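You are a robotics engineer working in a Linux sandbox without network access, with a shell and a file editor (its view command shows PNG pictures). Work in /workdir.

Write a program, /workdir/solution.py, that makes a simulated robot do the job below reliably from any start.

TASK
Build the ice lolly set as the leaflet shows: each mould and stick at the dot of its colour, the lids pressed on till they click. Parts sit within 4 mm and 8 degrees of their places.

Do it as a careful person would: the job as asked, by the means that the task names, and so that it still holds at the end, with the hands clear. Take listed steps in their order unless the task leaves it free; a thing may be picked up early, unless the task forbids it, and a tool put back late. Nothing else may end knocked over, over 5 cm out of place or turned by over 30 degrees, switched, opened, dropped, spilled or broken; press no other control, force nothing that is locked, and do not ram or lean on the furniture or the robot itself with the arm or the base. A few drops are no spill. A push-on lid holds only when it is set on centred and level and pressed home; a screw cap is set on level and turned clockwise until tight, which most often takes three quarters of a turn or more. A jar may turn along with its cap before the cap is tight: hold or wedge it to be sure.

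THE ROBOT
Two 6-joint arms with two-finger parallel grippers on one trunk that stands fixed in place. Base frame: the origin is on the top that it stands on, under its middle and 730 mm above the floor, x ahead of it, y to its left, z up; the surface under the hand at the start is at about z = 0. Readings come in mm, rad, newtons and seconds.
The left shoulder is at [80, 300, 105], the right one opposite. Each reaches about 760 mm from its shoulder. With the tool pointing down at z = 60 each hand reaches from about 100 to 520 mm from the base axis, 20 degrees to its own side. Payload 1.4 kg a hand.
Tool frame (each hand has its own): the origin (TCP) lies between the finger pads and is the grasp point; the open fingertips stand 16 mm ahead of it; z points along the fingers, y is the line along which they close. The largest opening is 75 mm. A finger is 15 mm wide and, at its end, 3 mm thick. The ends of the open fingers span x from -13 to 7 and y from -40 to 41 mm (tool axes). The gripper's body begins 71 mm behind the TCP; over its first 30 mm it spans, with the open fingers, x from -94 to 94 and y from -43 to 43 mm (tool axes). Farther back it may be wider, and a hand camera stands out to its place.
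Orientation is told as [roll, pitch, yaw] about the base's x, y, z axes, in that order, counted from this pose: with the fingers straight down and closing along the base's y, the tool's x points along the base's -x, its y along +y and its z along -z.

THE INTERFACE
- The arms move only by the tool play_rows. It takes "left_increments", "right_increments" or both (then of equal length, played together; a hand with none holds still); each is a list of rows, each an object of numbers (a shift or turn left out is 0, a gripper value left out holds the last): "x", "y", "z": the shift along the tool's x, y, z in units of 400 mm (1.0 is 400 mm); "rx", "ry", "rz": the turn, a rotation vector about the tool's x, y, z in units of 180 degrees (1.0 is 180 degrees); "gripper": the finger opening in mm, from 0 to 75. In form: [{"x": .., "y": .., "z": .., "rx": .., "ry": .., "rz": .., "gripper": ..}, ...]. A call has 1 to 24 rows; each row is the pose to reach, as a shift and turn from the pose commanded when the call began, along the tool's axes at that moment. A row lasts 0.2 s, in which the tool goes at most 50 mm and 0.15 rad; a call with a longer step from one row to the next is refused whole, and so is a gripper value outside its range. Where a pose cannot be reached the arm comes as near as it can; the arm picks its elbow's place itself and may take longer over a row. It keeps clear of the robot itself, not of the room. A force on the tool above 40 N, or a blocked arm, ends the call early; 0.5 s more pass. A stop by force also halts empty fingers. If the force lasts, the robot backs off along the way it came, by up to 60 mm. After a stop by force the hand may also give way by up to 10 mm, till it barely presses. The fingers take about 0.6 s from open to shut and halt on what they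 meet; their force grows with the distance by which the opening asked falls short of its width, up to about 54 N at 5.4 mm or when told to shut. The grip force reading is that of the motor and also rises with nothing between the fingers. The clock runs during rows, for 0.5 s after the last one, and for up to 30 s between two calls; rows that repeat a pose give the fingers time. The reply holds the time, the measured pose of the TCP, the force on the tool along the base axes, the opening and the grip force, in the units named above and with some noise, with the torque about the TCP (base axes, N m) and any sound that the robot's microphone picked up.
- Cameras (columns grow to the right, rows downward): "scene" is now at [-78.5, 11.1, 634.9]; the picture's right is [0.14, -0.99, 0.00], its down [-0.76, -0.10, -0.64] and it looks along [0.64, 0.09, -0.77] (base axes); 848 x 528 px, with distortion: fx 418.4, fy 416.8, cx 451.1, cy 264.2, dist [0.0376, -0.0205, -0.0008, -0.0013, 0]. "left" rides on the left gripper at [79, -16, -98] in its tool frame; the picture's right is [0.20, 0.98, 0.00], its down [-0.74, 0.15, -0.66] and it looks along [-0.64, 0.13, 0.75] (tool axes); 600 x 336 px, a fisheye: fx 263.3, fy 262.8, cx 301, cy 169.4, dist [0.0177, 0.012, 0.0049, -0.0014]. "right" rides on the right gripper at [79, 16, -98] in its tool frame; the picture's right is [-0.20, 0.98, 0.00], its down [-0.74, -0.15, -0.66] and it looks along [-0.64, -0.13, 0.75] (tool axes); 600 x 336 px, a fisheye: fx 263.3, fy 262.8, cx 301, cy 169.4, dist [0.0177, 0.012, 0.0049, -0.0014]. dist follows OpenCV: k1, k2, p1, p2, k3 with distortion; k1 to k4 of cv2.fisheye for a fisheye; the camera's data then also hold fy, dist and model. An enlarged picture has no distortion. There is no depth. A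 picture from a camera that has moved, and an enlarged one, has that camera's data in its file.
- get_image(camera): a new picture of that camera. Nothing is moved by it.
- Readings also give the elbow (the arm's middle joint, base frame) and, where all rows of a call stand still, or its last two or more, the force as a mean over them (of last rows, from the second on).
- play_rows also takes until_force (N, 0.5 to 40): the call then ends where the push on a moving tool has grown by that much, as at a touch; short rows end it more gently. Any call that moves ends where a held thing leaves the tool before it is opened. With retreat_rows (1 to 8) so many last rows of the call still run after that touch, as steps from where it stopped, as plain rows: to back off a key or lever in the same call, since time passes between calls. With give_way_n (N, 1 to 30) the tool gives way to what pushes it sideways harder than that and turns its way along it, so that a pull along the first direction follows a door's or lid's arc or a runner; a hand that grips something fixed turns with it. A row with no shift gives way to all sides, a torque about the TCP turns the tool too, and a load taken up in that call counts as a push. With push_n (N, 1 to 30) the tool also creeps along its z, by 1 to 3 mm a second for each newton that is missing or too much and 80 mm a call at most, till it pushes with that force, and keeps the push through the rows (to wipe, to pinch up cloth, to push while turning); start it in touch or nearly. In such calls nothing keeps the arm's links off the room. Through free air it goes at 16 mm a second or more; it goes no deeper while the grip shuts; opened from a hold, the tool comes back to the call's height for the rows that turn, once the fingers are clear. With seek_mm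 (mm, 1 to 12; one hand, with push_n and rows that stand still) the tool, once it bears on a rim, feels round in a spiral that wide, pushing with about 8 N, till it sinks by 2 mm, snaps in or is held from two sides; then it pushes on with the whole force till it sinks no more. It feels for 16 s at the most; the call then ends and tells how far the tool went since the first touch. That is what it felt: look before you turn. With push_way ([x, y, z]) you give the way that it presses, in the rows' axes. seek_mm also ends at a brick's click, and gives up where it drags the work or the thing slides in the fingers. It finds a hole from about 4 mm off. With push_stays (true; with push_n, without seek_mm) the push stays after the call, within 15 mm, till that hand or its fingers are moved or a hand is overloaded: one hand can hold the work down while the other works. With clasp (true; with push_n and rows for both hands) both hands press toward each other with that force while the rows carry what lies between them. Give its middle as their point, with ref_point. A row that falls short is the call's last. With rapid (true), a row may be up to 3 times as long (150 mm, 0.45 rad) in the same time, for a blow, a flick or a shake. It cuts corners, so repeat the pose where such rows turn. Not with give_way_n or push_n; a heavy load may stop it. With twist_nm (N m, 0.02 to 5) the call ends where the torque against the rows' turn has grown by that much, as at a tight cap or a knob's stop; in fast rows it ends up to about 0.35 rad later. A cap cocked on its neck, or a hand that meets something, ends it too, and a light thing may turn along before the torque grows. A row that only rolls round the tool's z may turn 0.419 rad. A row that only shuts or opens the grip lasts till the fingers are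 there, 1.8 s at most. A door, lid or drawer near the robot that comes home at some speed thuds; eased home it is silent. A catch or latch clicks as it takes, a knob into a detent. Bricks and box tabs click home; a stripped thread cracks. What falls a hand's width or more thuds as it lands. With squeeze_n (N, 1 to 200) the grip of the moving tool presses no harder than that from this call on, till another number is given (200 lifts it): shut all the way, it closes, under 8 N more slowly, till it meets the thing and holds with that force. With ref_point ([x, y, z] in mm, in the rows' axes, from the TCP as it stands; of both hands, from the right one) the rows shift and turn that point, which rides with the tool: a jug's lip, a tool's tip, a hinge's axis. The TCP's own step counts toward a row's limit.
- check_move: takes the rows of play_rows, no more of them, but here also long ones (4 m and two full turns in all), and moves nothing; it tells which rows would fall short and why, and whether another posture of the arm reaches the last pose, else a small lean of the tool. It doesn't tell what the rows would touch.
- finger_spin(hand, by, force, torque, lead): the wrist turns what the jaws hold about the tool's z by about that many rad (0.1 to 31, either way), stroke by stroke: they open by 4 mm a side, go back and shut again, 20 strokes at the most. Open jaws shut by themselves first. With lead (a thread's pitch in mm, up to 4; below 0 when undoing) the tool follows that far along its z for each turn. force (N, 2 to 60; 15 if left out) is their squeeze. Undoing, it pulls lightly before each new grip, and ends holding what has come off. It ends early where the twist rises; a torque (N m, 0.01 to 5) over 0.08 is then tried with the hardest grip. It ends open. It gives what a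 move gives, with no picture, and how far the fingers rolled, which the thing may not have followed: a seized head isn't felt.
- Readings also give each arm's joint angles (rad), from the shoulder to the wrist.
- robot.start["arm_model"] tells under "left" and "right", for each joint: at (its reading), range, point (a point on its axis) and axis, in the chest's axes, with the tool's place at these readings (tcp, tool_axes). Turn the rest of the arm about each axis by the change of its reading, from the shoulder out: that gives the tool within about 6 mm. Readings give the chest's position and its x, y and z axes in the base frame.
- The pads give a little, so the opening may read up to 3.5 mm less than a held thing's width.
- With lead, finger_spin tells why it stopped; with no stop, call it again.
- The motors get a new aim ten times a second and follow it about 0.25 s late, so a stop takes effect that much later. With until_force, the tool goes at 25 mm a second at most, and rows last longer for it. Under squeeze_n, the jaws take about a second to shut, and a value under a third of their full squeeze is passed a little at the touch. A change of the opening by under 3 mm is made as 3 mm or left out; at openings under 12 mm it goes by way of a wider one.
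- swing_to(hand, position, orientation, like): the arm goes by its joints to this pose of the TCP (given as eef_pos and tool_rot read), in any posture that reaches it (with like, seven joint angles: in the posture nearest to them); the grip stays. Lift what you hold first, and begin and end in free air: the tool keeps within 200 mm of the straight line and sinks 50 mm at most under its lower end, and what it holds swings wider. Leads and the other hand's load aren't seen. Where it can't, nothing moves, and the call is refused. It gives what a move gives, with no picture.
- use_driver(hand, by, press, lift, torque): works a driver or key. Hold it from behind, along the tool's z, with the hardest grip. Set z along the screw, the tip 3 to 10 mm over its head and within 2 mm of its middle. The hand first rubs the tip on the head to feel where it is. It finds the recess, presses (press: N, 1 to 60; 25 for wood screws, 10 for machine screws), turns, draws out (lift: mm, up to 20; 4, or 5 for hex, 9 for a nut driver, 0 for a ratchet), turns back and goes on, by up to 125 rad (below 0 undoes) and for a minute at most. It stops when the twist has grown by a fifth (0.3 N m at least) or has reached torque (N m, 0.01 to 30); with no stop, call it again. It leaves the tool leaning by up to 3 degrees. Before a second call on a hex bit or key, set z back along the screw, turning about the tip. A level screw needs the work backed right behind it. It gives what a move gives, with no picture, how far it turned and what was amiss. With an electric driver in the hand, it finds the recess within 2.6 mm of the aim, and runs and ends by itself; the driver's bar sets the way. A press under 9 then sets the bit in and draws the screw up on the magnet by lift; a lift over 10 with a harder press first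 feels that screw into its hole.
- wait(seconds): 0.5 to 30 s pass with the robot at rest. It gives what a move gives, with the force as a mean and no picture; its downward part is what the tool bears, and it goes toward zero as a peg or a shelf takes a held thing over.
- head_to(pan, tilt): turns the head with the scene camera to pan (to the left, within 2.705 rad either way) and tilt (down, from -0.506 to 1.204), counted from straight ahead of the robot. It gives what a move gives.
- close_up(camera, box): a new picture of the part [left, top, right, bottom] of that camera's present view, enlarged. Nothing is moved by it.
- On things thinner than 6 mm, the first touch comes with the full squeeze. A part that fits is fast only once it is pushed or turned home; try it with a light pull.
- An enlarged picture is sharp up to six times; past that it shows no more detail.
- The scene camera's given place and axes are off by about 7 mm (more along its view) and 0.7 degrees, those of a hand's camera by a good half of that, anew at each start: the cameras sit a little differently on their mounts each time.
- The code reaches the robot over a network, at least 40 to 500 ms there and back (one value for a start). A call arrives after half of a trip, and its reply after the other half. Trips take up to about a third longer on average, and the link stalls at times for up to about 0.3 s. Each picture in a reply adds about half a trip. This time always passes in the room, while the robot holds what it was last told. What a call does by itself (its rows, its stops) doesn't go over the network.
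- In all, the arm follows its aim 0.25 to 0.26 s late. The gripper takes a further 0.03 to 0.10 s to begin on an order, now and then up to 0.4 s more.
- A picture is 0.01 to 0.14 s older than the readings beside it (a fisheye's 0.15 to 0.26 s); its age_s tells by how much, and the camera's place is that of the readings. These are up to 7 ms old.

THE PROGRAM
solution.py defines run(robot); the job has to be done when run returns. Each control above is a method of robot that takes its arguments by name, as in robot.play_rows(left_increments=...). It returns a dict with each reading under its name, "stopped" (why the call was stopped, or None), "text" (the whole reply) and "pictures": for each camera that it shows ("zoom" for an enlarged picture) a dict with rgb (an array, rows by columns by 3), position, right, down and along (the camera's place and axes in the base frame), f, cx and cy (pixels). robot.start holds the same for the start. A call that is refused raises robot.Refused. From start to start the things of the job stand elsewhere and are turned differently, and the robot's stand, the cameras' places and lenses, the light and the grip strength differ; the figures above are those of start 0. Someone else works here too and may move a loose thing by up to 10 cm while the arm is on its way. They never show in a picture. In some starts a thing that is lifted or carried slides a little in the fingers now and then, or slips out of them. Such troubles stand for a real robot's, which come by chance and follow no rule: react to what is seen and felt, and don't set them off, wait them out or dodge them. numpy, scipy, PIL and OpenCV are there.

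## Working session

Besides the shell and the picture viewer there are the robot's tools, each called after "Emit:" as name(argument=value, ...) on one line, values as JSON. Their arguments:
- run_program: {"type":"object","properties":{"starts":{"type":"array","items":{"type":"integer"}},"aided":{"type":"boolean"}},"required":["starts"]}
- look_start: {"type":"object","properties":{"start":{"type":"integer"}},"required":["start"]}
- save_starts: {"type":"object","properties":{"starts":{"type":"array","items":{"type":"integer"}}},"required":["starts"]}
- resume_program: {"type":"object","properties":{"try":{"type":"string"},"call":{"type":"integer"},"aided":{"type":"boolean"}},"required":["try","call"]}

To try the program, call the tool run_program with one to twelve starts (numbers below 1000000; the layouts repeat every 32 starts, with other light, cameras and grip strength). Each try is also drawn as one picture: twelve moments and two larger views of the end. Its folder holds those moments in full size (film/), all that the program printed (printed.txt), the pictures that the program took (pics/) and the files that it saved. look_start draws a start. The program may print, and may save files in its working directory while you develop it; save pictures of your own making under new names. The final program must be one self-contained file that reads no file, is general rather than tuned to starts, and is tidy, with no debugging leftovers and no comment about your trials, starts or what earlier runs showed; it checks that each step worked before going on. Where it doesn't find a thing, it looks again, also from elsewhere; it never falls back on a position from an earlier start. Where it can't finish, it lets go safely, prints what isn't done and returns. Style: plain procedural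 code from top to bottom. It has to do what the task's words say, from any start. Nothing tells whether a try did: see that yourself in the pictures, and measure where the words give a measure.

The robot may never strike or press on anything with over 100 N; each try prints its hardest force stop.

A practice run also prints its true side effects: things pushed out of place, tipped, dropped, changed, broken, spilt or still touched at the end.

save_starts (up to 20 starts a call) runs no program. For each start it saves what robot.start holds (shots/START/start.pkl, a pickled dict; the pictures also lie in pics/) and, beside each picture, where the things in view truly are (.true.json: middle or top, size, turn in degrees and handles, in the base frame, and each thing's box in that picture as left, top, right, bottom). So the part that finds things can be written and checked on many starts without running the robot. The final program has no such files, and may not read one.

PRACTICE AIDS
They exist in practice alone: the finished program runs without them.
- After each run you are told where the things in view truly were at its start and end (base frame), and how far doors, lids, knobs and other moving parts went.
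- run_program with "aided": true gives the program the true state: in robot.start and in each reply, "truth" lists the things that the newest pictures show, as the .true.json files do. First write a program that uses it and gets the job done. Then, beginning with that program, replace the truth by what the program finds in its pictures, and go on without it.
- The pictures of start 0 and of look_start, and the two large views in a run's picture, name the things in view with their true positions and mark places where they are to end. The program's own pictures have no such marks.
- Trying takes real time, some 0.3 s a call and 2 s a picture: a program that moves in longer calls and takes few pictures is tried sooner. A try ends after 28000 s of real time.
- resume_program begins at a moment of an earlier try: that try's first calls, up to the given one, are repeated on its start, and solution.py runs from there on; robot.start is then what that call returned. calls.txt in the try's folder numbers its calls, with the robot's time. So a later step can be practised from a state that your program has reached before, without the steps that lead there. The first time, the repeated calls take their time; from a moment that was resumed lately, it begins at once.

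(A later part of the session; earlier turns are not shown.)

```bash
cd /workdir; cat src/p5*.py; cat dev/f1.py; cat dev/f4.py; cat dev/debug.py
```

```text
# ---------------------------------------------------------------- finding things

WANTED = ({"blue": ["deck", "frame", "frame"]} | {colour: ["mould", "stick"] for colour in LOLLIES}
          | {"pink": ["filler"], "white": ["lid"] * 5})


def loose_parts(job):
    return [item for item in job.parts if item.seat is None]


def forget(job, item):
    job.parts = [other for other in job.parts if other is not item]


def everything(job):
    return job.fixtures + [job.base] + job.parts


def outlines(view, item):
    """The convex pieces of the item's silhouette."""
    lumps = [carry(inv(view.T) @ item.T, lump) for lump in item.shape.lumps]
    return [cv2.convexHull(project(view, lump).astype(np.float32))[:, 0] for lump in lumps if lump[:, 2].min() > 10]


def painted(pieces, size, scale=1.0, corner=0):
    canvas = np.zeros(size, np.uint8)
    for piece in pieces:
        cv2.fillConvexPoly(canvas, np.int32(16 * np.clip((piece + 0.5) * scale - 0.5 - corner, -9999, 9999)), 1, shift=4)
    return canvas


def covered(view, things, size, scale=1.0):
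    return painted([piece for item in things for piece in outlines(view, item)], size, scale)


def evidence(view, colour, known, place, grain=1.6):
    """A map with pixels of about grain mm: 1 where the colour shows and no known thing explains it,
    -1 where it does not show, 0 where something may hide it. Also the map's scale."""
    scale = min(1.0, 1 / (grain * pixels_per_mm(view, place)))
    image = cv2.resize(view.image, None, fx=scale, fy=scale, interpolation=cv2.INTER_AREA)
    own = likeness(image, colour)
    if colour == "white":
        window = np.ones((int(45 * scale * pixels_per_mm(view, place)) | 1,) * 2)
        own = np.clip((own - np.maximum(cv2.morphologyEx(own, cv2.MORPH_OPEN, window), 0.4)) / 0.25, 0, 1)
    hidden = covered(view, [item for item in known if item.colour] + view.robot, own.shape, scale)
    alike = [item for item in known if item.colour == colour] + view.robot * (colour == "white")
    explained = cv2.dilate(covered(view, alike, own.shape, scale), np.ones((3, 3)))
    other = np.max([likeness(image, name) for name in COLOURS if name != colour], 0)
    against = (1 - own) * (1 - np.maximum(0.9 * hidden, 0.6 * other))
    return ((own - against) * (1 - explained)).astype(np.float32), scale


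def blobs(view, mask, height, least, most=np.inf):
    """The mask's patches of a fitting area (mm2), the largest first: each as its middle and corners at this height."""
    _, _, stats, middles = cv2.connectedComponentsWithStats(mask.astype(np.uint8))
    found = []
    for (left, top, width, rows, area), middle in zip(stats[1:], middles[1:]):
        if area >= 4:
            points = at_height(view, np.vstack([middle, (left, top) + np.mgrid[:2, :2].reshape(2, 4).T * (width, rows)]), height)
            found.append((area / pixels_per_mm(view, points[0]) ** 2, points))
    return [points for area, points in sorted(found, key=lambda pair: -pair[0]) if least < area < most]


def dots_in(view):
    """The colours and places of small patches that have white all round them."""
    spots = [(colour, points[0]) for colour in LOLLIES
             for points in blobs(view, likeness(view.image, colour, pale=True) > 0.42, PLATE, 8, 260)]
    return [(colour, place) for colour, place in spots
            if likeness(colours_at(view, pixels(view, circle(PLATE, 19, place))[None]), "white", pale=True).mean() > 0.75]


def row_of_dots(view):
    """The colours and places of five dots in an even row, or None."""
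    spots = dots_in(view)
    places = np.array([place for _, place in spots]).reshape(-1, 3)
    rows = []
    for first, last in zip(*np.nonzero(np.abs(norm(places[:, None] - places, axis=2) - 160) < 35)):
        gaps = norm(np.linspace(places[first], places[last], 5)[:, None] - places, axis=2)
        colours = [spots[k][0] for k in gaps.argmin(1)]
        if len(set(colours)) == 5 and gaps.min(1).max() < 5:
            rows.append((gaps.min(1).max(), colours, places[gaps.argmin(1)]))
    return min(rows, key=lambda row: row[0])[1:] if rows else None


def base_under(places):
    """The pose of the base whose dots, from the first seat to the last, lie at these places."""
    T = pose(places.mean(0), Z * heading(places[-1] - places[0]))
    return T @ pose((-np.mean(SEATS), -DOT_ROW, -PLATE))


def dots_on(base, colours):
    return [thing("dot", colour, base.T @ pose((x, DOT_ROW, PLATE + 0.1))) for colour, x in zip(colours, SEATS)]


def base_by_dots(job, view):
    """The pose of the base by three or more of its dots, or None."""
    spots = [(job.dots.index(colour), place) for colour, place in dots_in(view)]
    trials = []
    for a, first in spots:
        for b, last in spots:
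            if b - a >= 2 and abs(norm(last - first) / (SEATS[b] - SEATS[a]) - 1) < 0.25:
                row = first + np.outer(np.arange(5) - a, last - first) / (b - a)
                found = {k for k, place in spots if norm(row[k] - place) < 4}
                distance, angle = gap_between(base_under(row), job.base.T)
                if len(found) >= 3 and distance < 150 and angle < 1:
                    trials.append((len(found) - distance / 100, base_under(row)))
    return max(trials, key=lambda trial: trial[0])[1] if trials else None


def find_base(job):
    """Finds the base and the order of its dots; as it lies level on the table, it puts the scene camera right."""
    wide = wide_view(job, "scene")
    found = row_of_dots(wide)
    if found is None:
        return False
    view = close_view(job, "scene", carry(base_under(found[1]), square(0, 345, 170, (-20, DOT_ROW))))
    told, trials = view.T, []
    for way in (1, -1):
        base, view.T = thing("base", "white", base_under(found[1][::way])), told
        marks = dots_on(base, found[0][::way])
        fit([view], [base] + marks, [freedom([base] + marks, base.T, spread(20, 0.01, 0.002, 3)),
                                     freedom([view], told, spread(5, 6, 0.5, 0.5))], [], (3, 2, 1.5, 1, 0.7, 0.4, 0.3))
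        trials.append((base.support, found[0][::way], base, view.T))
    _, job.dots, job.base, job.scene_T = max(trials, key=lambda trial: trial[0])
    job.scene_mount = job.scene_mount @ inv(told) @ job.scene_T
    return job.base.match > 0.4


def find_room(job, view):
    """The walls and the leaflet, from the line along which the table's wood ends."""
    hue, saturation, _ = np.moveaxis(cv2.cvtColor(view.image, cv2.COLOR_RGB2HSV), -1, 0)
    wood = ((np.abs(hue - 25) < 22) & (saturation > 0.24)).astype(np.uint8)
    wood = cv2.morphologyEx(wood, cv2.MORPH_OPEN, np.ones((9, 5)))
    columns = np.flatnonzero(wood.any(0))
    rows = wood.argmax(0)[columns]
    free = covered(view, view.robot, wood.shape)[rows, columns] == 0
    feet = at_height(view, np.c_[columns, rows - 0.5][free], 0)
    feet = rest = feet[norm(feet, axis=1) < 1100]
    ways = spin(Z, np.arange(-120, 120, 0.25) * DEG)[:, :3, 0]
    while len(rest) > 40:
        votes = np.array([np.bincount((np.clip(rest @ way, 0, 1200) / 3).astype(int), minlength=401) for way in ways])
        votes = (votes[:, 1:] + votes[:, :-1])[:, 100:]
        k, step = np.unravel_index(votes.argmax(), votes.shape)
        if votes.max() < 30:
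            break
        beyond = rest @ ways[k] - 3 * (step + 101)
        line, rest = rest[np.abs(beyond) <= 3.01], rest[np.abs(beyond) > 12]
        T = pose(line.mean(0), Z * heading(ways[k]))
        if (carry(inv(T), feet)[:, 0] > 60).sum() < 25:
            job.room.append(thing("wall", T=T))
        else:
            middle = np.percentile(carry(inv(T), line)[:, 1], (3, 97)).mean()
            leaflet = thing("leaflet", "white", T @ pose(Y * middle, Y * 30 * DEG))
            fit([view], [leaflet], [freedom([leaflet], T, (2, 30, 1, 0.003, 0.1, 0.01))], [], (4, 2), (25, 15, 8))
            if leaflet.match > 0.3:
                job.fixtures.append(leaflet)


def bring_down(view, item, level):
    """Slides the item along the camera's line of sight till it stands at this level."""
    ray = unit(middle_of(item) - view.T[:3, 3])
    item.T = pose(ray * (level - corners_of(item)[:, 2].min()) / min(ray[2], -0.3)) @ item.T


def level_under(job, item):
    """The height of the table, or of the tray, under the item."""
    for tray in job.fixtures:
        off = carry(inv(tray.T), middle_of(item)) - tray.shape.middle
        if tray.kind.endswith("tray") and (np.abs(off) < tray.shape.half)[:2].all():
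            return tray.T[2, 3] if tray.kind.startswith(item.kind) else TRAY
    return 0


def lean_of(item):
    """The turn that would bring the item to the nearest of the ways in which it can rest."""
    ups = np.array([(rest @ same)[2, :3] for rest in KINDS[item.kind].rests for same in KINDS[item.kind].same])
    return np.cross(item.T[:3, :3] @ ups[(ups @ item.T[2, :3]).argmax()], Z)


def levelled(item):
    return nudge(pose(middle_of(item)), np.r_[0, 0, 0, lean_of(item)]) @ item.T


def put_at_rest(job, item):
    """A loose part that very nearly rests in one of its usual ways is taken to do so exactly."""
    if norm(lean_of(item)) < 7 * DEG and abs(corners_of(item)[:, 2].min() - level_under(job, item)) < 5:
        item.T = levelled(item)
        item.T = raised(item.T, level_under(job, item) - corners_of(item)[:, 2].min())


def put_on_its_level(job, view, item):
    """Sets an item that lies low on a tray if the line of sight meets one, else on the table."""
    if corners_of(item)[:, 2].min() < 34:
        bring_down(view, item, TRAY)
        bring_down(view, item, level_under(job, item))
        put_at_rest(job, item)


def in_holder(item):
    return item.kind == "stick" and item.T[2, 2] > 0.95 and item.T[2, 3] < 3 * TRAY


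def stick_trays(job):
    return [item for item in job.fixtures if item.kind == "stick tray"]


def find_stick_tray(job):
    """Finds this tray by its grey holders, which the sticks lead to, and squares the sticks to it; says whether it could."""
    sticks = sorted(filter(in_holder, loose_parts(job)), key=lambda stick: stick.T[0, 3])
    before = stick_trays(job)
    starts, scene = [tray.T for tray in before], [item for item in everything(job) if item.kind != "stick tray"]
    if sticks:
        first, last = middle_of(sticks[0]), middle_of(sticks[-1])
        along = last - first if len(sticks) > 1 else sticks[0].T[:3, 0] * sticks[0].T[0, 0]
        starts += list(pose((*first[:2], TRAY), Z * heading(along)) @ slide(X, HOLDER_PITCH * np.arange(len(sticks) - 3, 3)))
    if not starts:
        return False
    trials = [thing("stick tray", "grey", T) for T in starts]
    view = close_view(job, "scene", np.vstack([corners_of(tray) for tray in trials]))
    for tray in trials:
        fit([view], [tray], [freedom([tray], tray.T, spread(8, 0.01, 0.002, 4))], scene, (4, 3, 2, 1.2, 0.7, 0.4), (8, 5))
    tray = max(trials, key=lambda tray: tray.support - gap_between(tray.T, starts[0])[0])
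    if plain_to_see(tray) or not before:
        job.fixtures = [item for item in job.fixtures if item.kind != "stick tray"] + [tray]
        for stick in sticks:
            stick.T = tray.T @ slide(X, HOLDER_PITCH * round(carry(inv(tray.T), middle_of(stick))[0] / HOLDER_PITCH))
    return plain_to_see(tray)


def find_trays(job, view):
    """Puts the trays where the things on them show them to be, and these things on their level."""
    for item in job.parts:
        if in_holder(item):
            bring_down(view, item, TRAY)
        if item.kind == "deck":
            bring_down(view, item, RAILS)
            yaw = (heading(item.T[:3, 0]) + np.pi / 2) % np.pi - np.pi / 2
            job.fixtures.append(thing("deck tray", T=pose((*middle_of(item)[:2], RAILS), Z * yaw)))
    find_stick_tray(job)
    for item in job.parts:
        put_on_its_level(job, view, item)


def resting(kind, colour, rest, yaw, place):
    """A thing that rests this way on a level face, its middle above this place."""
    item = thing(kind, colour, spin(Z, yaw) @ rest)
    item.T = pose(place - (*middle_of(item)[:2], corners_of(item)[:, 2].min())) @ item.T
    item.sunk = KINDS[kind].sunk if rest[2, 2] > 0.999 else -1
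    return item


def guesses(view, colour, kinds, known, place, floor, leans):
    """Things of these kinds that might rest or lean near the place, each where its silhouette explains most."""
    weights, scale = evidence(view, colour, known, place)
    weights = np.pad(weights, 30)
    found = []
    for kind in kinds:
        for rest in [lean @ rest for lean in leans for rest in KINDS[kind].rests]:
            trials = []
            for yaw in np.linspace(0, 2 * np.pi, 96 if kind == "deck" else 24, endpoint=False):
                item = resting(kind, colour, rest, yaw, Z * floor)
                height = middle_of(item)[2]
                item.T = pose(at_height(view, pixels(view, place), height) - Z * height) @ item.T
                pieces = outlines(view, item)
                if not pieces:
                    continue
                corner = np.floor(np.vstack(pieces).min(0) * scale) - 1
                size = np.int32(np.vstack(pieces).max(0) * scale - corner)[::-1] + 2
                if (size > weights.shape).any():
                    continue
                scores = cv2.matchTemplate(weights, np.float32(painted(pieces, size, scale, corner)), cv2.TM_CCORR)
                _, score, _, best = cv2.minMaxLoc(scores)
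                moved = pixels(view, middle_of(item)) + (best - corner - 30) / scale
                item.T = pose(at_height(view, moved, height) - middle_of(item)) @ item.T
                trials.append((score, item))
            trials.sort(key=lambda trial: -trial[0])
            for score, item in trials:
                if not any(alike_poses(kind, item.T, other.T, 12, 22 * DEG) for _, other in found if other.kind == kind):
                    found.append((score, item))
    found.sort(key=lambda trial: -trial[0])
    return [item for score, item in found[:8] if score > max(0.7 * found[0][0], 25)]


def alike_poses(kind, A, B, distance, angle):
    """Whether a thing of this kind would look much the same at both poses."""
    middle, same = SHAPES[kind].middle, np.array(KINDS[kind].same)
    cosine = (np.einsum("ab,kab->k", (inv(B) @ A)[:3, :3], same[:, :3, :3]).max() - 1) / 2
    return norm(carry(A, middle) - carry(B, middle)) < distance and cosine > np.cos(angle)


def nearest_pose(item, T):
    """Of the poses in which the item looks as at T, the one that is least turned from its own."""
    return min(T @ KINDS[item.kind].same, key=lambda other: gap_between(other, item.T)[1])


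def play_of(item, shift, rise, tilt, yaw):
    return freedom([item], pose(middle_of(item)), spread(shift, rise, tilt, yaw))


def colour_share(view, item, scene):
    """How much of the item's body shows its colour, where the view shows enough of it to tell."""
    points = carry(inv(view.T), balls_of(item)[item.shape.balls[:, 2] > item.sunk, :3])
    uv = project(view, points)
    uv = uv[in_picture(view, uv) & ~behind(view, points, [other for other in scene + view.robot if other is not item])]
    return likeness(colours_at(view, uv[None]), item.colour, pale=True).mean() if len(uv) > len(points) / 2 else 0.9


def check_side(views, item, scene):
    """A lid looks much the same from both sides: turns it over where that fits clearly better."""
    if item.kind == "lid":
        other = thing("lid", "white", item.T @ pose(Z * 21, X * np.pi))
        fit(views, [other], [play_of(other, 2, 2, 4, 4)], [s for s in scene if s is not item], (2, 1.2, 0.7, 0.4, 0.3))
        if other.support > 1.1 * abs(item.support):
            item.T, item.match, item.seen, item.support = other.T, other.match, other.seen, other.support


def surely_seen(item):
    return item.match > 0.83 or item.support > 6 * item.shape.radius


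def identify(job, view, colour, kinds, place, surely=False):
    """The thing of one of these kinds that the view shows near the place, or None. Most likely it rests level."""
    known, found = everything(job), []
    leans = [spin(axis, angle * DEG) for axis in (X, Y) for angle in (-16, 16)]
    for floor, ways, tilt in [(5, [UPRIGHT], 3), (5, leans, 15), (60, [UPRIGHT], 20)][:1 if surely else 3]:
        trials = guesses(view, colour, kinds, known, place, floor, ways)
        for item in trials:
            fit([view], [item], [play_of(item, 15, 8 + tilt, tilt, 12)], known, (2, 1.2, 0.7, 0.4), (8, 5, 3))
        for best in sorted(trials, key=lambda item: -item.support)[:2]:
            level = thing(best.kind, colour, levelled(best))
            level.sunk = best.sunk
            fit([view], [level], [play_of(level, 6, 6, 1, 5)], known, (3, 2, 1.2, 0.7, 0.4))
            found += [item for item in (best, level) if (surely_seen(item) if surely else item.match > 0.65)
                      and item.seen > 1.8 * item.shape.radius and corners_of(item)[:, 2].min() > -20]
        if not trials or any(surely_seen(item) or tilt > 10 for item in found):
            break
    return max(found, default=None, key=lambda item: item.support * colour_share(view, item, known) ** 4
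               * (1.25 if norm(lean_of(item)) < 5 * DEG else 1))


def missing(job, colour):
    kinds = list(WANTED[colour])
    for item in job.parts:
        if item.colour == colour:
            kinds.remove(item.kind)
    return kinds


def forget_the_gone(job):
    """Forgets each loose part whose colour no longer shows where it lay."""
    view = wide_view(job, "scene")
    for item in loose_parts(job):
        if colour_share(view, item, everything(job)) < 0.3:
            forget(job, item)


def on_table(job, place):
    """Whether the place is within the arms' reach and this side of the walls and the leaflet."""
    solid = [item for item in job.room + job.fixtures if item.kind in ("wall", "leaflet")]
    return norm(np.abs(place[:2]) - (60, 300)) < 750 and clearance(np.r_[place, 0][None], solid) > -25


def survey(job, camera):
    """Looks for the parts that are not yet known: first for the plain ones, as these hide others."""
    wide, zooms = wide_view(job, camera), []
    middle = at_height(wide, np.array(wide.image.shape[1::-1]) / 2, 0)
    for surely, colour in product((True, False, False), WANTED):
        tried = []
        while missing(job, colour):
            weights, _ = evidence(wide, colour, everything(job), middle, grain=0.01)
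            patches = [points for points in blobs(wide, weights > 0.3, 25, 90, 30000) if on_table(job, points[0])
                       and all(norm(points[0] - place) > 10 for place in tried)]
            if not patches or len(tried) > 5:
                break
            place = patches[0][0]
            around = patches[0][1:] + 22 * unit(patches[0][1:] - place)
            view = next((zoom for zoom in zooms if in_picture(zoom, pixels(zoom, around)).all()), None)
            if view is None:
                view = close_view(job, camera, around)
                zooms.append(view)
            item = identify(job, view, colour, sorted(set(missing(job, colour))), place, surely)
            if item is None:
                tried.append(place)
            else:
                check_side([view], item, everything(job))
                put_on_its_level(job, view, item)
                job.parts.append(item)


from emu import *
run=sys.argv[1]; d=glob.glob(f'/workdir/runs/{run}*')[0]
n=int(sys.argv[3]); job=load_job(run,int(sys.argv[2]))
# arms as at the next look
later=sorted(f for f in glob.glob(d+'/dbg/*.pkl') if int(f[-8:-4])>n)[0]
j2,*_=load_look(run,int(later[-8:-4])); job=j2
P=call_pics(run); pics=iter([read_pic(P[n]),read_pic(P[n+1])])
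job.robot=S.Record(get_image=lambda **k:dict(pictures={'scene':next(pics)}),close_up=lambda **k:dict(pictures={'zoom':next(pics)}))
old=S.fit; keep=[]
def fit(views,marks,*a,**k):
    T0=job.base.T; old(views,marks,*a,**k); keep.append((views,marks)); print('moved',S.offset(T0,job.base.T@np.linalg.inv(T0)))
    for m in marks: print(say(m),'support',round(m.support),S.plain_to_see(m))
S.fit=fit
ob=S.base_by_dots
def bd(job,v):
    print('dots',S.dots_in(v)); T=ob(job,v); print(None if T is None else S.gap_between(T,job.base.T)); return T
S.base_by_dots=bd
try: print(S.find_stand(job))
except S.Stuck as e: print(e)
views,marks=keep[0]
cv2.imwrite('/workdir/tmp/a.png',overlay(views[0],marks,1.5,S.everything(job)))
import glob,re,sys,numpy as np
rows=[]
for f in sorted(sum([glob.glob(f'/workdir/runs/{r}_*/log.txt') for r in sys.argv[1:]],[])):
    kind=None; cur=None; clicks=0; plan=''; last=''; looks=[]
    for l in open(f):
        if 'PLAN' in l: kind='lid' if 'white lid' in l else None; plan=l
        if 'route' in l: post=l[l.rfind('['):].strip()
        if 'settle' in l: last=l
        if 'look aim' in l: look=l
        m=re.search(r'\[(\d+) .*press (\d+) moved (\[.*\]) high (\S+) clicks (\d+)',l)
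        if m and kind=='lid' and m.group(2)!='3':
            F=int(m.group(2)); c=int(m.group(5))
            if F==8:
                cur=dict(run=f.split('/')[-2],n=int(m.group(1)),high=[],ok=False,moved=[],left=re.search(r'left (\[.*?\])',last).group(1),post=post,hand='left' if ' left cost' in plan else 'right',w=re.search(r"\['(\d+)",plan).group(1),tilt=re.search(r'tilt (\d+) \[',plan).group(1)); rows.append(cur)
            cur['high'].append(float(m.group(4))); cur['moved'].append(m.group(3)); cur['ok']|=c>clicks; clicks=c
ok=[r for r in rows if r['ok']]; bad=[r for r in rows if not r['ok']]
print(len(ok),len(bad))
print('ok first high',np.round(np.percentile([r['high'][0] for r in ok],[0,5,25,50,75,90,95,98,100]),1), sorted(r['high'][0] for r in ok)[-10:])
print('ok at',{k:sum(len(r['high'])==k for r in ok) for k in(1,2,3,4)})
for r in bad: print(r['run'],r['n'],r['hand'],r['w'],r['tilt'],r['high'],r['left'],r['post'],r['moved'][0])
for w in ('48','28','15'): print(w,sum(r['w']==w for r in ok),sum(r['w']==w for r in bad))


# ======== development hooks
import pickle as _pk, os as _os, time as _tm, copy as _cp, traceback as _tb, json as _js
np.set_printoptions(precision=1, suppress=True, linewidth=200)
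_CFG = _js.loads('''CFGTEXT''')
_LOG = open('log.txt', 'w', buffering=1)
_G = Record(n=0, t=0, job=None, t0=_tm.time(), k=0, pics=[])
_print = print
def _p(*a): _print(f'[{_G.n} {_G.t:.0f}s {_tm.time()-_G.t0:.0f}r]', *a, file=_LOG)
class _Robot:
    def __init__(s, r): s.r = r; s.start = r.start; s.Refused = r.Refused
    def __getattr__(s, name):
        f = getattr(s.r, name)
        def call(**k):
            out = f(**k); _G.n += 1; _G.t = out.get('t', _G.t); _G.last = out
            if name in ('close_up', 'get_image'): _G.pics = _G.pics[-1:] + [out['pictures']]
            if name == 'play_rows':
                extra = [l for l in out['text'].split('\n') if not l.startswith(('left_', 'right_', 't:', 'chest', 'head'))]
                extra = [l for l in extra if l.strip() and not l.startswith(('stops so far', 'hardest'))]
                if 'heard' in out['text'] and _CFG.get('keys'): _p(list(out))
                extra = [l for l in extra if 'joints allow' not in l]
                if (extra and _CFG.get('text')) or out['stopped'] or any(w in out['text'] for w in ('sound', 'short', 'click', 'thud', 'leant', 'heard')): _p('   TEXT', extra)
            return out
        return call
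def _say(t): return f"{t.colour} {t.kind} {middle_of(t)} yaw {np.degrees(heading(t.T[:3,1]))-90:.1f} tilt {np.degrees(np.arccos(np.clip(t.T[2,2],-1,1))):.1f} m {getattr(t,'match',0):.2f}/{getattr(t,'seen',0):.0f}"
def _six(v): return np.r_[v[:3], np.degrees(v[3:])]
def _overlay(view, things, scene):
    im = (255 * np.clip(view.image / np.percentile(view.image, 99.5), 0, 1) ** .75).astype(np.uint8)[..., ::-1].copy()
    for t in things:
        for u, v in edge_points(view, t, scene, 6).uv: cv2.circle(im, (int(u * 16), int(v * 16)), 13, (255, 0, 255) if t.colour != 'purple' else (0, 255, 0), -1, cv2.LINE_AA, 4)
    return cv2.resize(im, (im.shape[1] * 500 // im.shape[0], 500), interpolation=cv2.INTER_AREA)
def _shot(views, things, scene, tag):
    _os.makedirs('dbg', exist_ok=True)
    cv2.imwrite(f'dbg/{_G.n:04d}_{tag}.jpg', np.hstack([_overlay(v, things, scene) for v in views]), [1, 88])
def _wrap(name):
    def deco(new):
        old = globals()[name]; globals()[name] = lambda *a, **k: new(old, *a, **k)
    return deco
def _slim(v):
    v = _cp.copy(v); v.image = np.float16(v.image); return v
@_wrap('look')
def _(old, job, arm, points, targets, freedoms, *a):
    T0, g0, fix0 = arm.T, arm.grasp, arm.fix
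    pre = _pk.dumps((_bare(job), arm.hand, points, targets, freedoms, a)) if _CFG.get('keep') else 0
    views = old(job, arm, points, targets, freedoms, *a)
    who = _tb.extract_stack()[-3].name
    _p('  look', who, 'hand', _six(offset(pose(T0[:3, 3]), arm.T @ inv(T0))), '|', *[_six(f.moved) for f in freedoms[:2]], '|', *[f'{t.kind} {t.match:.2f}/{t.seen:.0f}' for t in targets])
    _shot(views, targets, everything(job), who)
    _pk.dump((_G.n, who, arm.hand, targets[0].kind, arm.q, arm.trail, fix0, arm.fix, arm.T, arm.grasp), open('looks.pkl', 'ab'))
    if _CFG.get('keep'): _pk.dump((pre, _G.pics[-2:], who), open(f'dbg/{_G.n:04d}.pkl', 'wb'))
    return views
@_wrap('find_stand')
def _(old, job):
    T = job.base.T; r = old(job); _p('  stand', _six(offset(T, job.base.T @ inv(T))), f'{job.base.match:.2f}'); return r
@_wrap('fit_arm')
def _(old, job, arm, s):
    before = _six(offset(job.base.T, s[-1][1] @ inv(arm.T @ arm.mount))); old(job, arm, s)
    _p('  cal', arm.hand, len(s), f'm {job.base.match:.2f} pred', before, 'after', _six(offset(job.base.T, s[-1][1] @ inv(arm.T @ arm.mount))))
@_wrap('calibrate')
def _(old, job, arm):
    if _CFG.get('survey'):
        _save(job, 'job_0.pkl'); v = wide_view(job, 'scene'); _shot([v], job.parts + [job.base], everything(job), 'survey'); raise SystemError('done')
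    r = old(job, arm); _p('calibrated', arm.hand, 'zero', np.degrees(arm.zero), 'mount', _six(offset(np.eye(4), inv(arm.told_mount) @ arm.mount)), 'stand', _six(offset(job.base.T, arm.stand))); return r
@_wrap('settle')
def _(old, job, arm, T, *a):
    n = _G.n; left = old(job, arm, T, *a)
    _p('    settle', a, 'x', _G.n - n, f'z {T[2,3]:.1f} left', left, f'{np.degrees(gap_between(arm.T,T)[1]):.1f}deg F', np.array(_G.last[arm.hand + '_force'])); return left
@_wrap('reach')
def _(old, job, arm, T, *a, **k):
    P = arm.T[:3, 3]; old(job, arm, T, *a, **k)
    if _CFG.get('reach'): _p('      reach', T[:3, 3] - P, 'err', T[:3, 3] - arm.T[:3, 3], f'{np.degrees(gap_between(arm.T,T)[1]):.1f}deg bias', np.round(np.degrees(arm.bias) * 100))
@_wrap('route')
def _(old, job, arm, *a):
    way, gaps = old(job, arm, *a); _p('    route', arm.hand, len(way), f'gaps {gaps[0]:.0f} {gaps.min():.0f} {gaps[-1]:.0f}', way[-1]); return way, gaps
@_wrap('set_fingers')
def _(old, job, arm, *a):
    old(job, arm, *a); _p('    fingers', *a, '->', arm.opening, _G.last[arm.hand + '_grip_force'])
@_wrap('press')
def _(old, job, arm, f):
    z = arm.T[:3, 3].copy(); old(job, arm, f); _p('    press', f, 'moved', arm.T[:3, 3] - z, 'high', arm.held and round(arm.held.T[2, 3] - 81, 1), 'clicks', job.clicks)
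@_wrap('survey')
def _(old, job, *a):
    n = len(job.parts); old(job, *a)
    _p('survey', a, 'missing', [(c, missing(job, c)) for c in WANTED if missing(job, c)])
    for t in job.parts[n:]: _p('   ', _say(t))
@_wrap('choose')
def _(old, job, seats):
    plan = old(job, seats)
    if hasattr(plan, 'shift'): _p('PLAN DRAG', _say(plan.item), plan.arm.hand, plan.cost, plan.shift[:2, 3], (plan.item.T @ plan.touch)[:3, 2] * 100); return plan
    T = plan.item.T @ plan.grip.coming
    _p('PLAN', _say(plan.item), 'x', plan.x, plan.arm.hand, f'cost {plan.cost:.1f} skew {np.degrees(gap_between(plan.grip.tool, plan.grip.coming)[1]):.0f} tilt {np.degrees(np.arccos(-T[2,2])):.0f}', [f'{g.width:.0f} {g.tool[:3, 3]} {g.tool[:3, 2]}' for g in [plan.grip] + ([plan.second] if plan.meeting is not None else [])], 'meet' if plan.meeting is not None else '')
    return plan
@_wrap('place')
def _(old, job, arm, x):
    item = arm.held
    try: old(job, arm, x)
    finally: _p('PLACED' if item.seat is not None else 'FAILED', _say(item), 'off', carry(inv(drawn_pose(job, item.kind, x)), middle_of(item)) - item.shape.middle)
def print(*a): _p('PRINT', *a); _print(*a)
@_wrap('forget')
def _(old, job, item):
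    _p('FORGET', _tb.extract_stack()[-3].name, _say(item)); old(job, item)
def _bare(job):
    j = _cp.copy(job); j.robot = None; j.lenses = {c: Record(lens=v.lens, image=np.zeros(v.image.shape[:2] + (0,))) for c, v in job.lenses.items()}
    return j
def _save(job, name): _pk.dump(_bare(job), open(name, 'wb'))
@_wrap('take_stock')
def _(old, job):
    _G.job = job; _save(job, f'job_{_G.n}.pkl')
    if (empty_seats(job) or [[0]])[0][0] == _CFG.get('until') or _G.k >= _CFG.get('seats', 99): raise SystemError('done')
    _G.k += 1; old(job)
def _load(name):
    job = _pk.load(open(name, 'rb'))
    for t in job.room + everything(job): t.shape = SHAPES[t.kind]; t.__dict__.setdefault('shifts', 0)
    for a in job.arms.values(): a.__dict__.setdefault('astray', False)
    if hasattr(job, 'scene_fix'): job.scene_mount = inv(inv(job.scene_fix) @ job.scene_T) @ job.scene_T
    return job
_run = run
def run(robot):
    robot = _Robot(robot)
    try:
        if _CFG.get('resume'):
            job = _load(_CFG['resume']); job.robot = robot; _G.n = int(_CFG['resume'].split('_')[-1][:-4])
            if _CFG.get('exp'): exec(open(_CFG['exp']).read(), globals()); experiment(job)
            else: build(job); finish(job)
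        else: _run(robot)
    except SystemError: pass
    except Exception: print(_tb.format_exc()[-700:])
    finally:
        _p('END', _tb.format_exc()[-1500:])
        if _G.job: print('seated', sum(t.seat is not None for t in _G.job.parts), 'calls', _G.n, f'real {_tm.time()-_G.t0:.0f}')
```

```bash
cd /workdir; grep -l "seek_mm" -r dev src* tmp 2>/dev/null | head; ls dev; python3 dev/f4.py 056 | cut -c1-200
```

```text
b.sh
base.py
cams8.pkl
cfg.json
ch1.py
ch2.py
ch3.py
ch4.py
ch5.py
ch6.py
ch7.py
ch8.py
d1.py
d2.py
d3.py
d4.py
d5.py
d6.py
d7.py
d8.py
debug.py
e1.py
e2.py
e3.py
e4.py
e5.py
e6.py
e7.py
e8.py
e9.py
ed.py
emu.py
exp_jam.py
f1.py
f2.py
f3.py
f4.py
f5.py
fit0.py
g1.py
g2.py
h1.py
h2.py
inc.sh
kin0.py
kin_010_start12.pkl
kin_010_start2.pkl
lib.py
lids.pkl
m1.py
m2.py
m3.py
m4.py
m5.py
meas.py
mk.sh
mont.py
r1.py
r2.py
r3.py
r4.py
r5.py
r6.py
r7.py
rep.py
replay.py
s1.py
s2.py
s3.py
s4.py
s5.py
shapefit.py
st.py
st2.py
st3.py
t1.py
t10.py
t11.py
t12.py
t13.py
t14.py
t15.py
t16.py
t17.py
t2.py
t20.py
t3.py
t4.py
t5.py
t6.py
t7.py
t8.py
t9.py
t_route.py
v.py
var1.py
var2.py
vv.py
w1.py
x1.py
x2.py
x3.py
x4.py
x5.py
y1.py
y2.py
y3.py
z1.py
z2.py
z3.py
z4.py
z5.py
58 23
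ok first high [-0.7 -0.1  0.6  1.   1.4  1.7  1.9  2.3  3.7] [1.6, 1.6, 1.6, 1.7, 1.7, 1.9, 1.9, 1.9, 2.4, 3.7]
ok at {1: 0, 2: 58, 3: 0, 4: 0}
056_start139 482 left 48 20 [6.2] [ 0.4  0.3 -0.1] [-0.7  0.5  1.1  1.3 -0.3 -0.9] [-0.5  0.9  0.1]
056_start141 478 left 48 21 [5.4] [-0.5 -0.3  0.7] [-0.6  0.5  1.2  1.1 -0.3 -0.7] [-0.3  0.3 -0.3]
056_start141 498 left 48 21 [4.8] [ 0.2 -0.8 -0.9] [-0.6  0.5  1.2  1.1 -0.3 -0.7] [-0.5  1.3  0.2]
056_start141 515 left 48 21 [4.9] [-0.1 -0.2  0. ] [-0.6  0.5  1.2  1.1 -0.3 -0.7] [-0.7  1.6 -0. ]
056_start141 540 left 48 21 [5.2] [ 0.   0.3 -1.9] [-0.6  0.5  1.1  1.2 -0.2 -0.7] [0.3 0.5 0.9]
056_start141 557 left 48 21 [4.5] [-0.6  0.1  0.7] [-0.6  0.5  1.1  1.2 -0.2 -0.7] [-1.   0.7 -0. ]
056_start141 572 left 48 21 [4.2] [-0.   0.1  1.4] [-0.6  0.5  1.1  1.2 -0.2 -0.7] [-1.1  0.7 -0.7]
056_start141 591 left 48 21 [4.8] [ 0.2 -0.  -1.2] [-0.6  0.5  1.1  1.2 -0.2 -0.7] [-0.3  0.6 -0.1]
056_start142 567 left 48 18 [4.7] [-0.1  0.4 -0.7] [-0.5  0.3  1.4  1.2 -0.3 -0.9] [-0.5  0.8 -0.2]
056_start142 579 left 48 18 [4.9] [-0.3 -0.1 -1.3] [-0.5  0.3  1.4  1.2 -0.3 -0.9] [-0.6  1.5 -0.3]
056_start142 594 left 48 18 [4.9] [ 0.   0.3 -0.5] [-0.5  0.3  1.4  1.2 -0.3 -0.9] [-0.5  0.7 -0.1]
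056_start146 480 left 48 22 [5.7] [-0.2 -0.1  0.4] [-0.7  0.6  1.1  1.2 -0.3 -0.8] [ 0.7  0.4 -0.2]
056_start148 434 left 48 21 [4.8] [-0.4  0.3  0.4] [-0.6  0.6  1.2  1.3 -0.4  1.9] [-0.1  0.8 -0.7]
056_start148 449 left 48 21 [5.0] [-0.3 -0.5 -0.5] [-0.6  0.6  1.2  1.3 -0.4  1.9] [-0.4  0.8  0.1]
056_start148 463 left 48 21 [3.7, 2.3, 1.7] [-0.1  0.4  0.4] [-0.6  0.6  1.2  1.3 -0.4  1.9] [ 0.2  0.3 -0.3]
056_start148 526 left 48 9 [3.9, 3.4, 2.3] [-0.5  0.2  0.4] [-0.5  0.6  1.1  1.4 -0.2  1.8] [ 0.8  0.6 -1.4]
056_start161 409 left 28 6 [5.2] [0.5 0.3 0.6] [-1.   0.4  1.3  1.4  0.1 -1.9] [-0.  -1.2 -0.4]
056_start161 425 left 28 6 [5.8] [-0.1  0.   0.5] [-1.   0.4  1.3  1.4  0.1 -1.9] [-0.6 -0.4  0.3]
056_start161 470 left 48 10 [5.0] [-0.3 -0.   0. ] [-0.8  0.4  1.3  1.3 -0.1 -0.5] [ 0.  -0.7 -0.1]
056_start161 485 left 48 10 [5.9] [-0.   0.3 -0.4] [-0.8  0.4  1.3  1.3 -0.1 -0.5] [-0.3 -0.6  0.1]
056_start161 534 left 48 14 [6.0] [0.2 0.1 0.3] [-0.7  0.2  1.5  1.2 -0.2 -0.6] [-0.4  0.2  0.1]
056_start161 546 left 48 14 [5.9] [ 0.3 -0.3  0.9] [-0.7  0.2  1.5  1.2 -0.2 -0.6] [-0.7 -0.4  0.4]
056_start161 559 left 48 14 [5.9] [-0.4  0.  -0.3] [-0.7  0.2  1.5  1.2 -0.2 -0.6] [-0.3 -0.8  0.8]
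48 54 21
28 4 2
15 0 0
```

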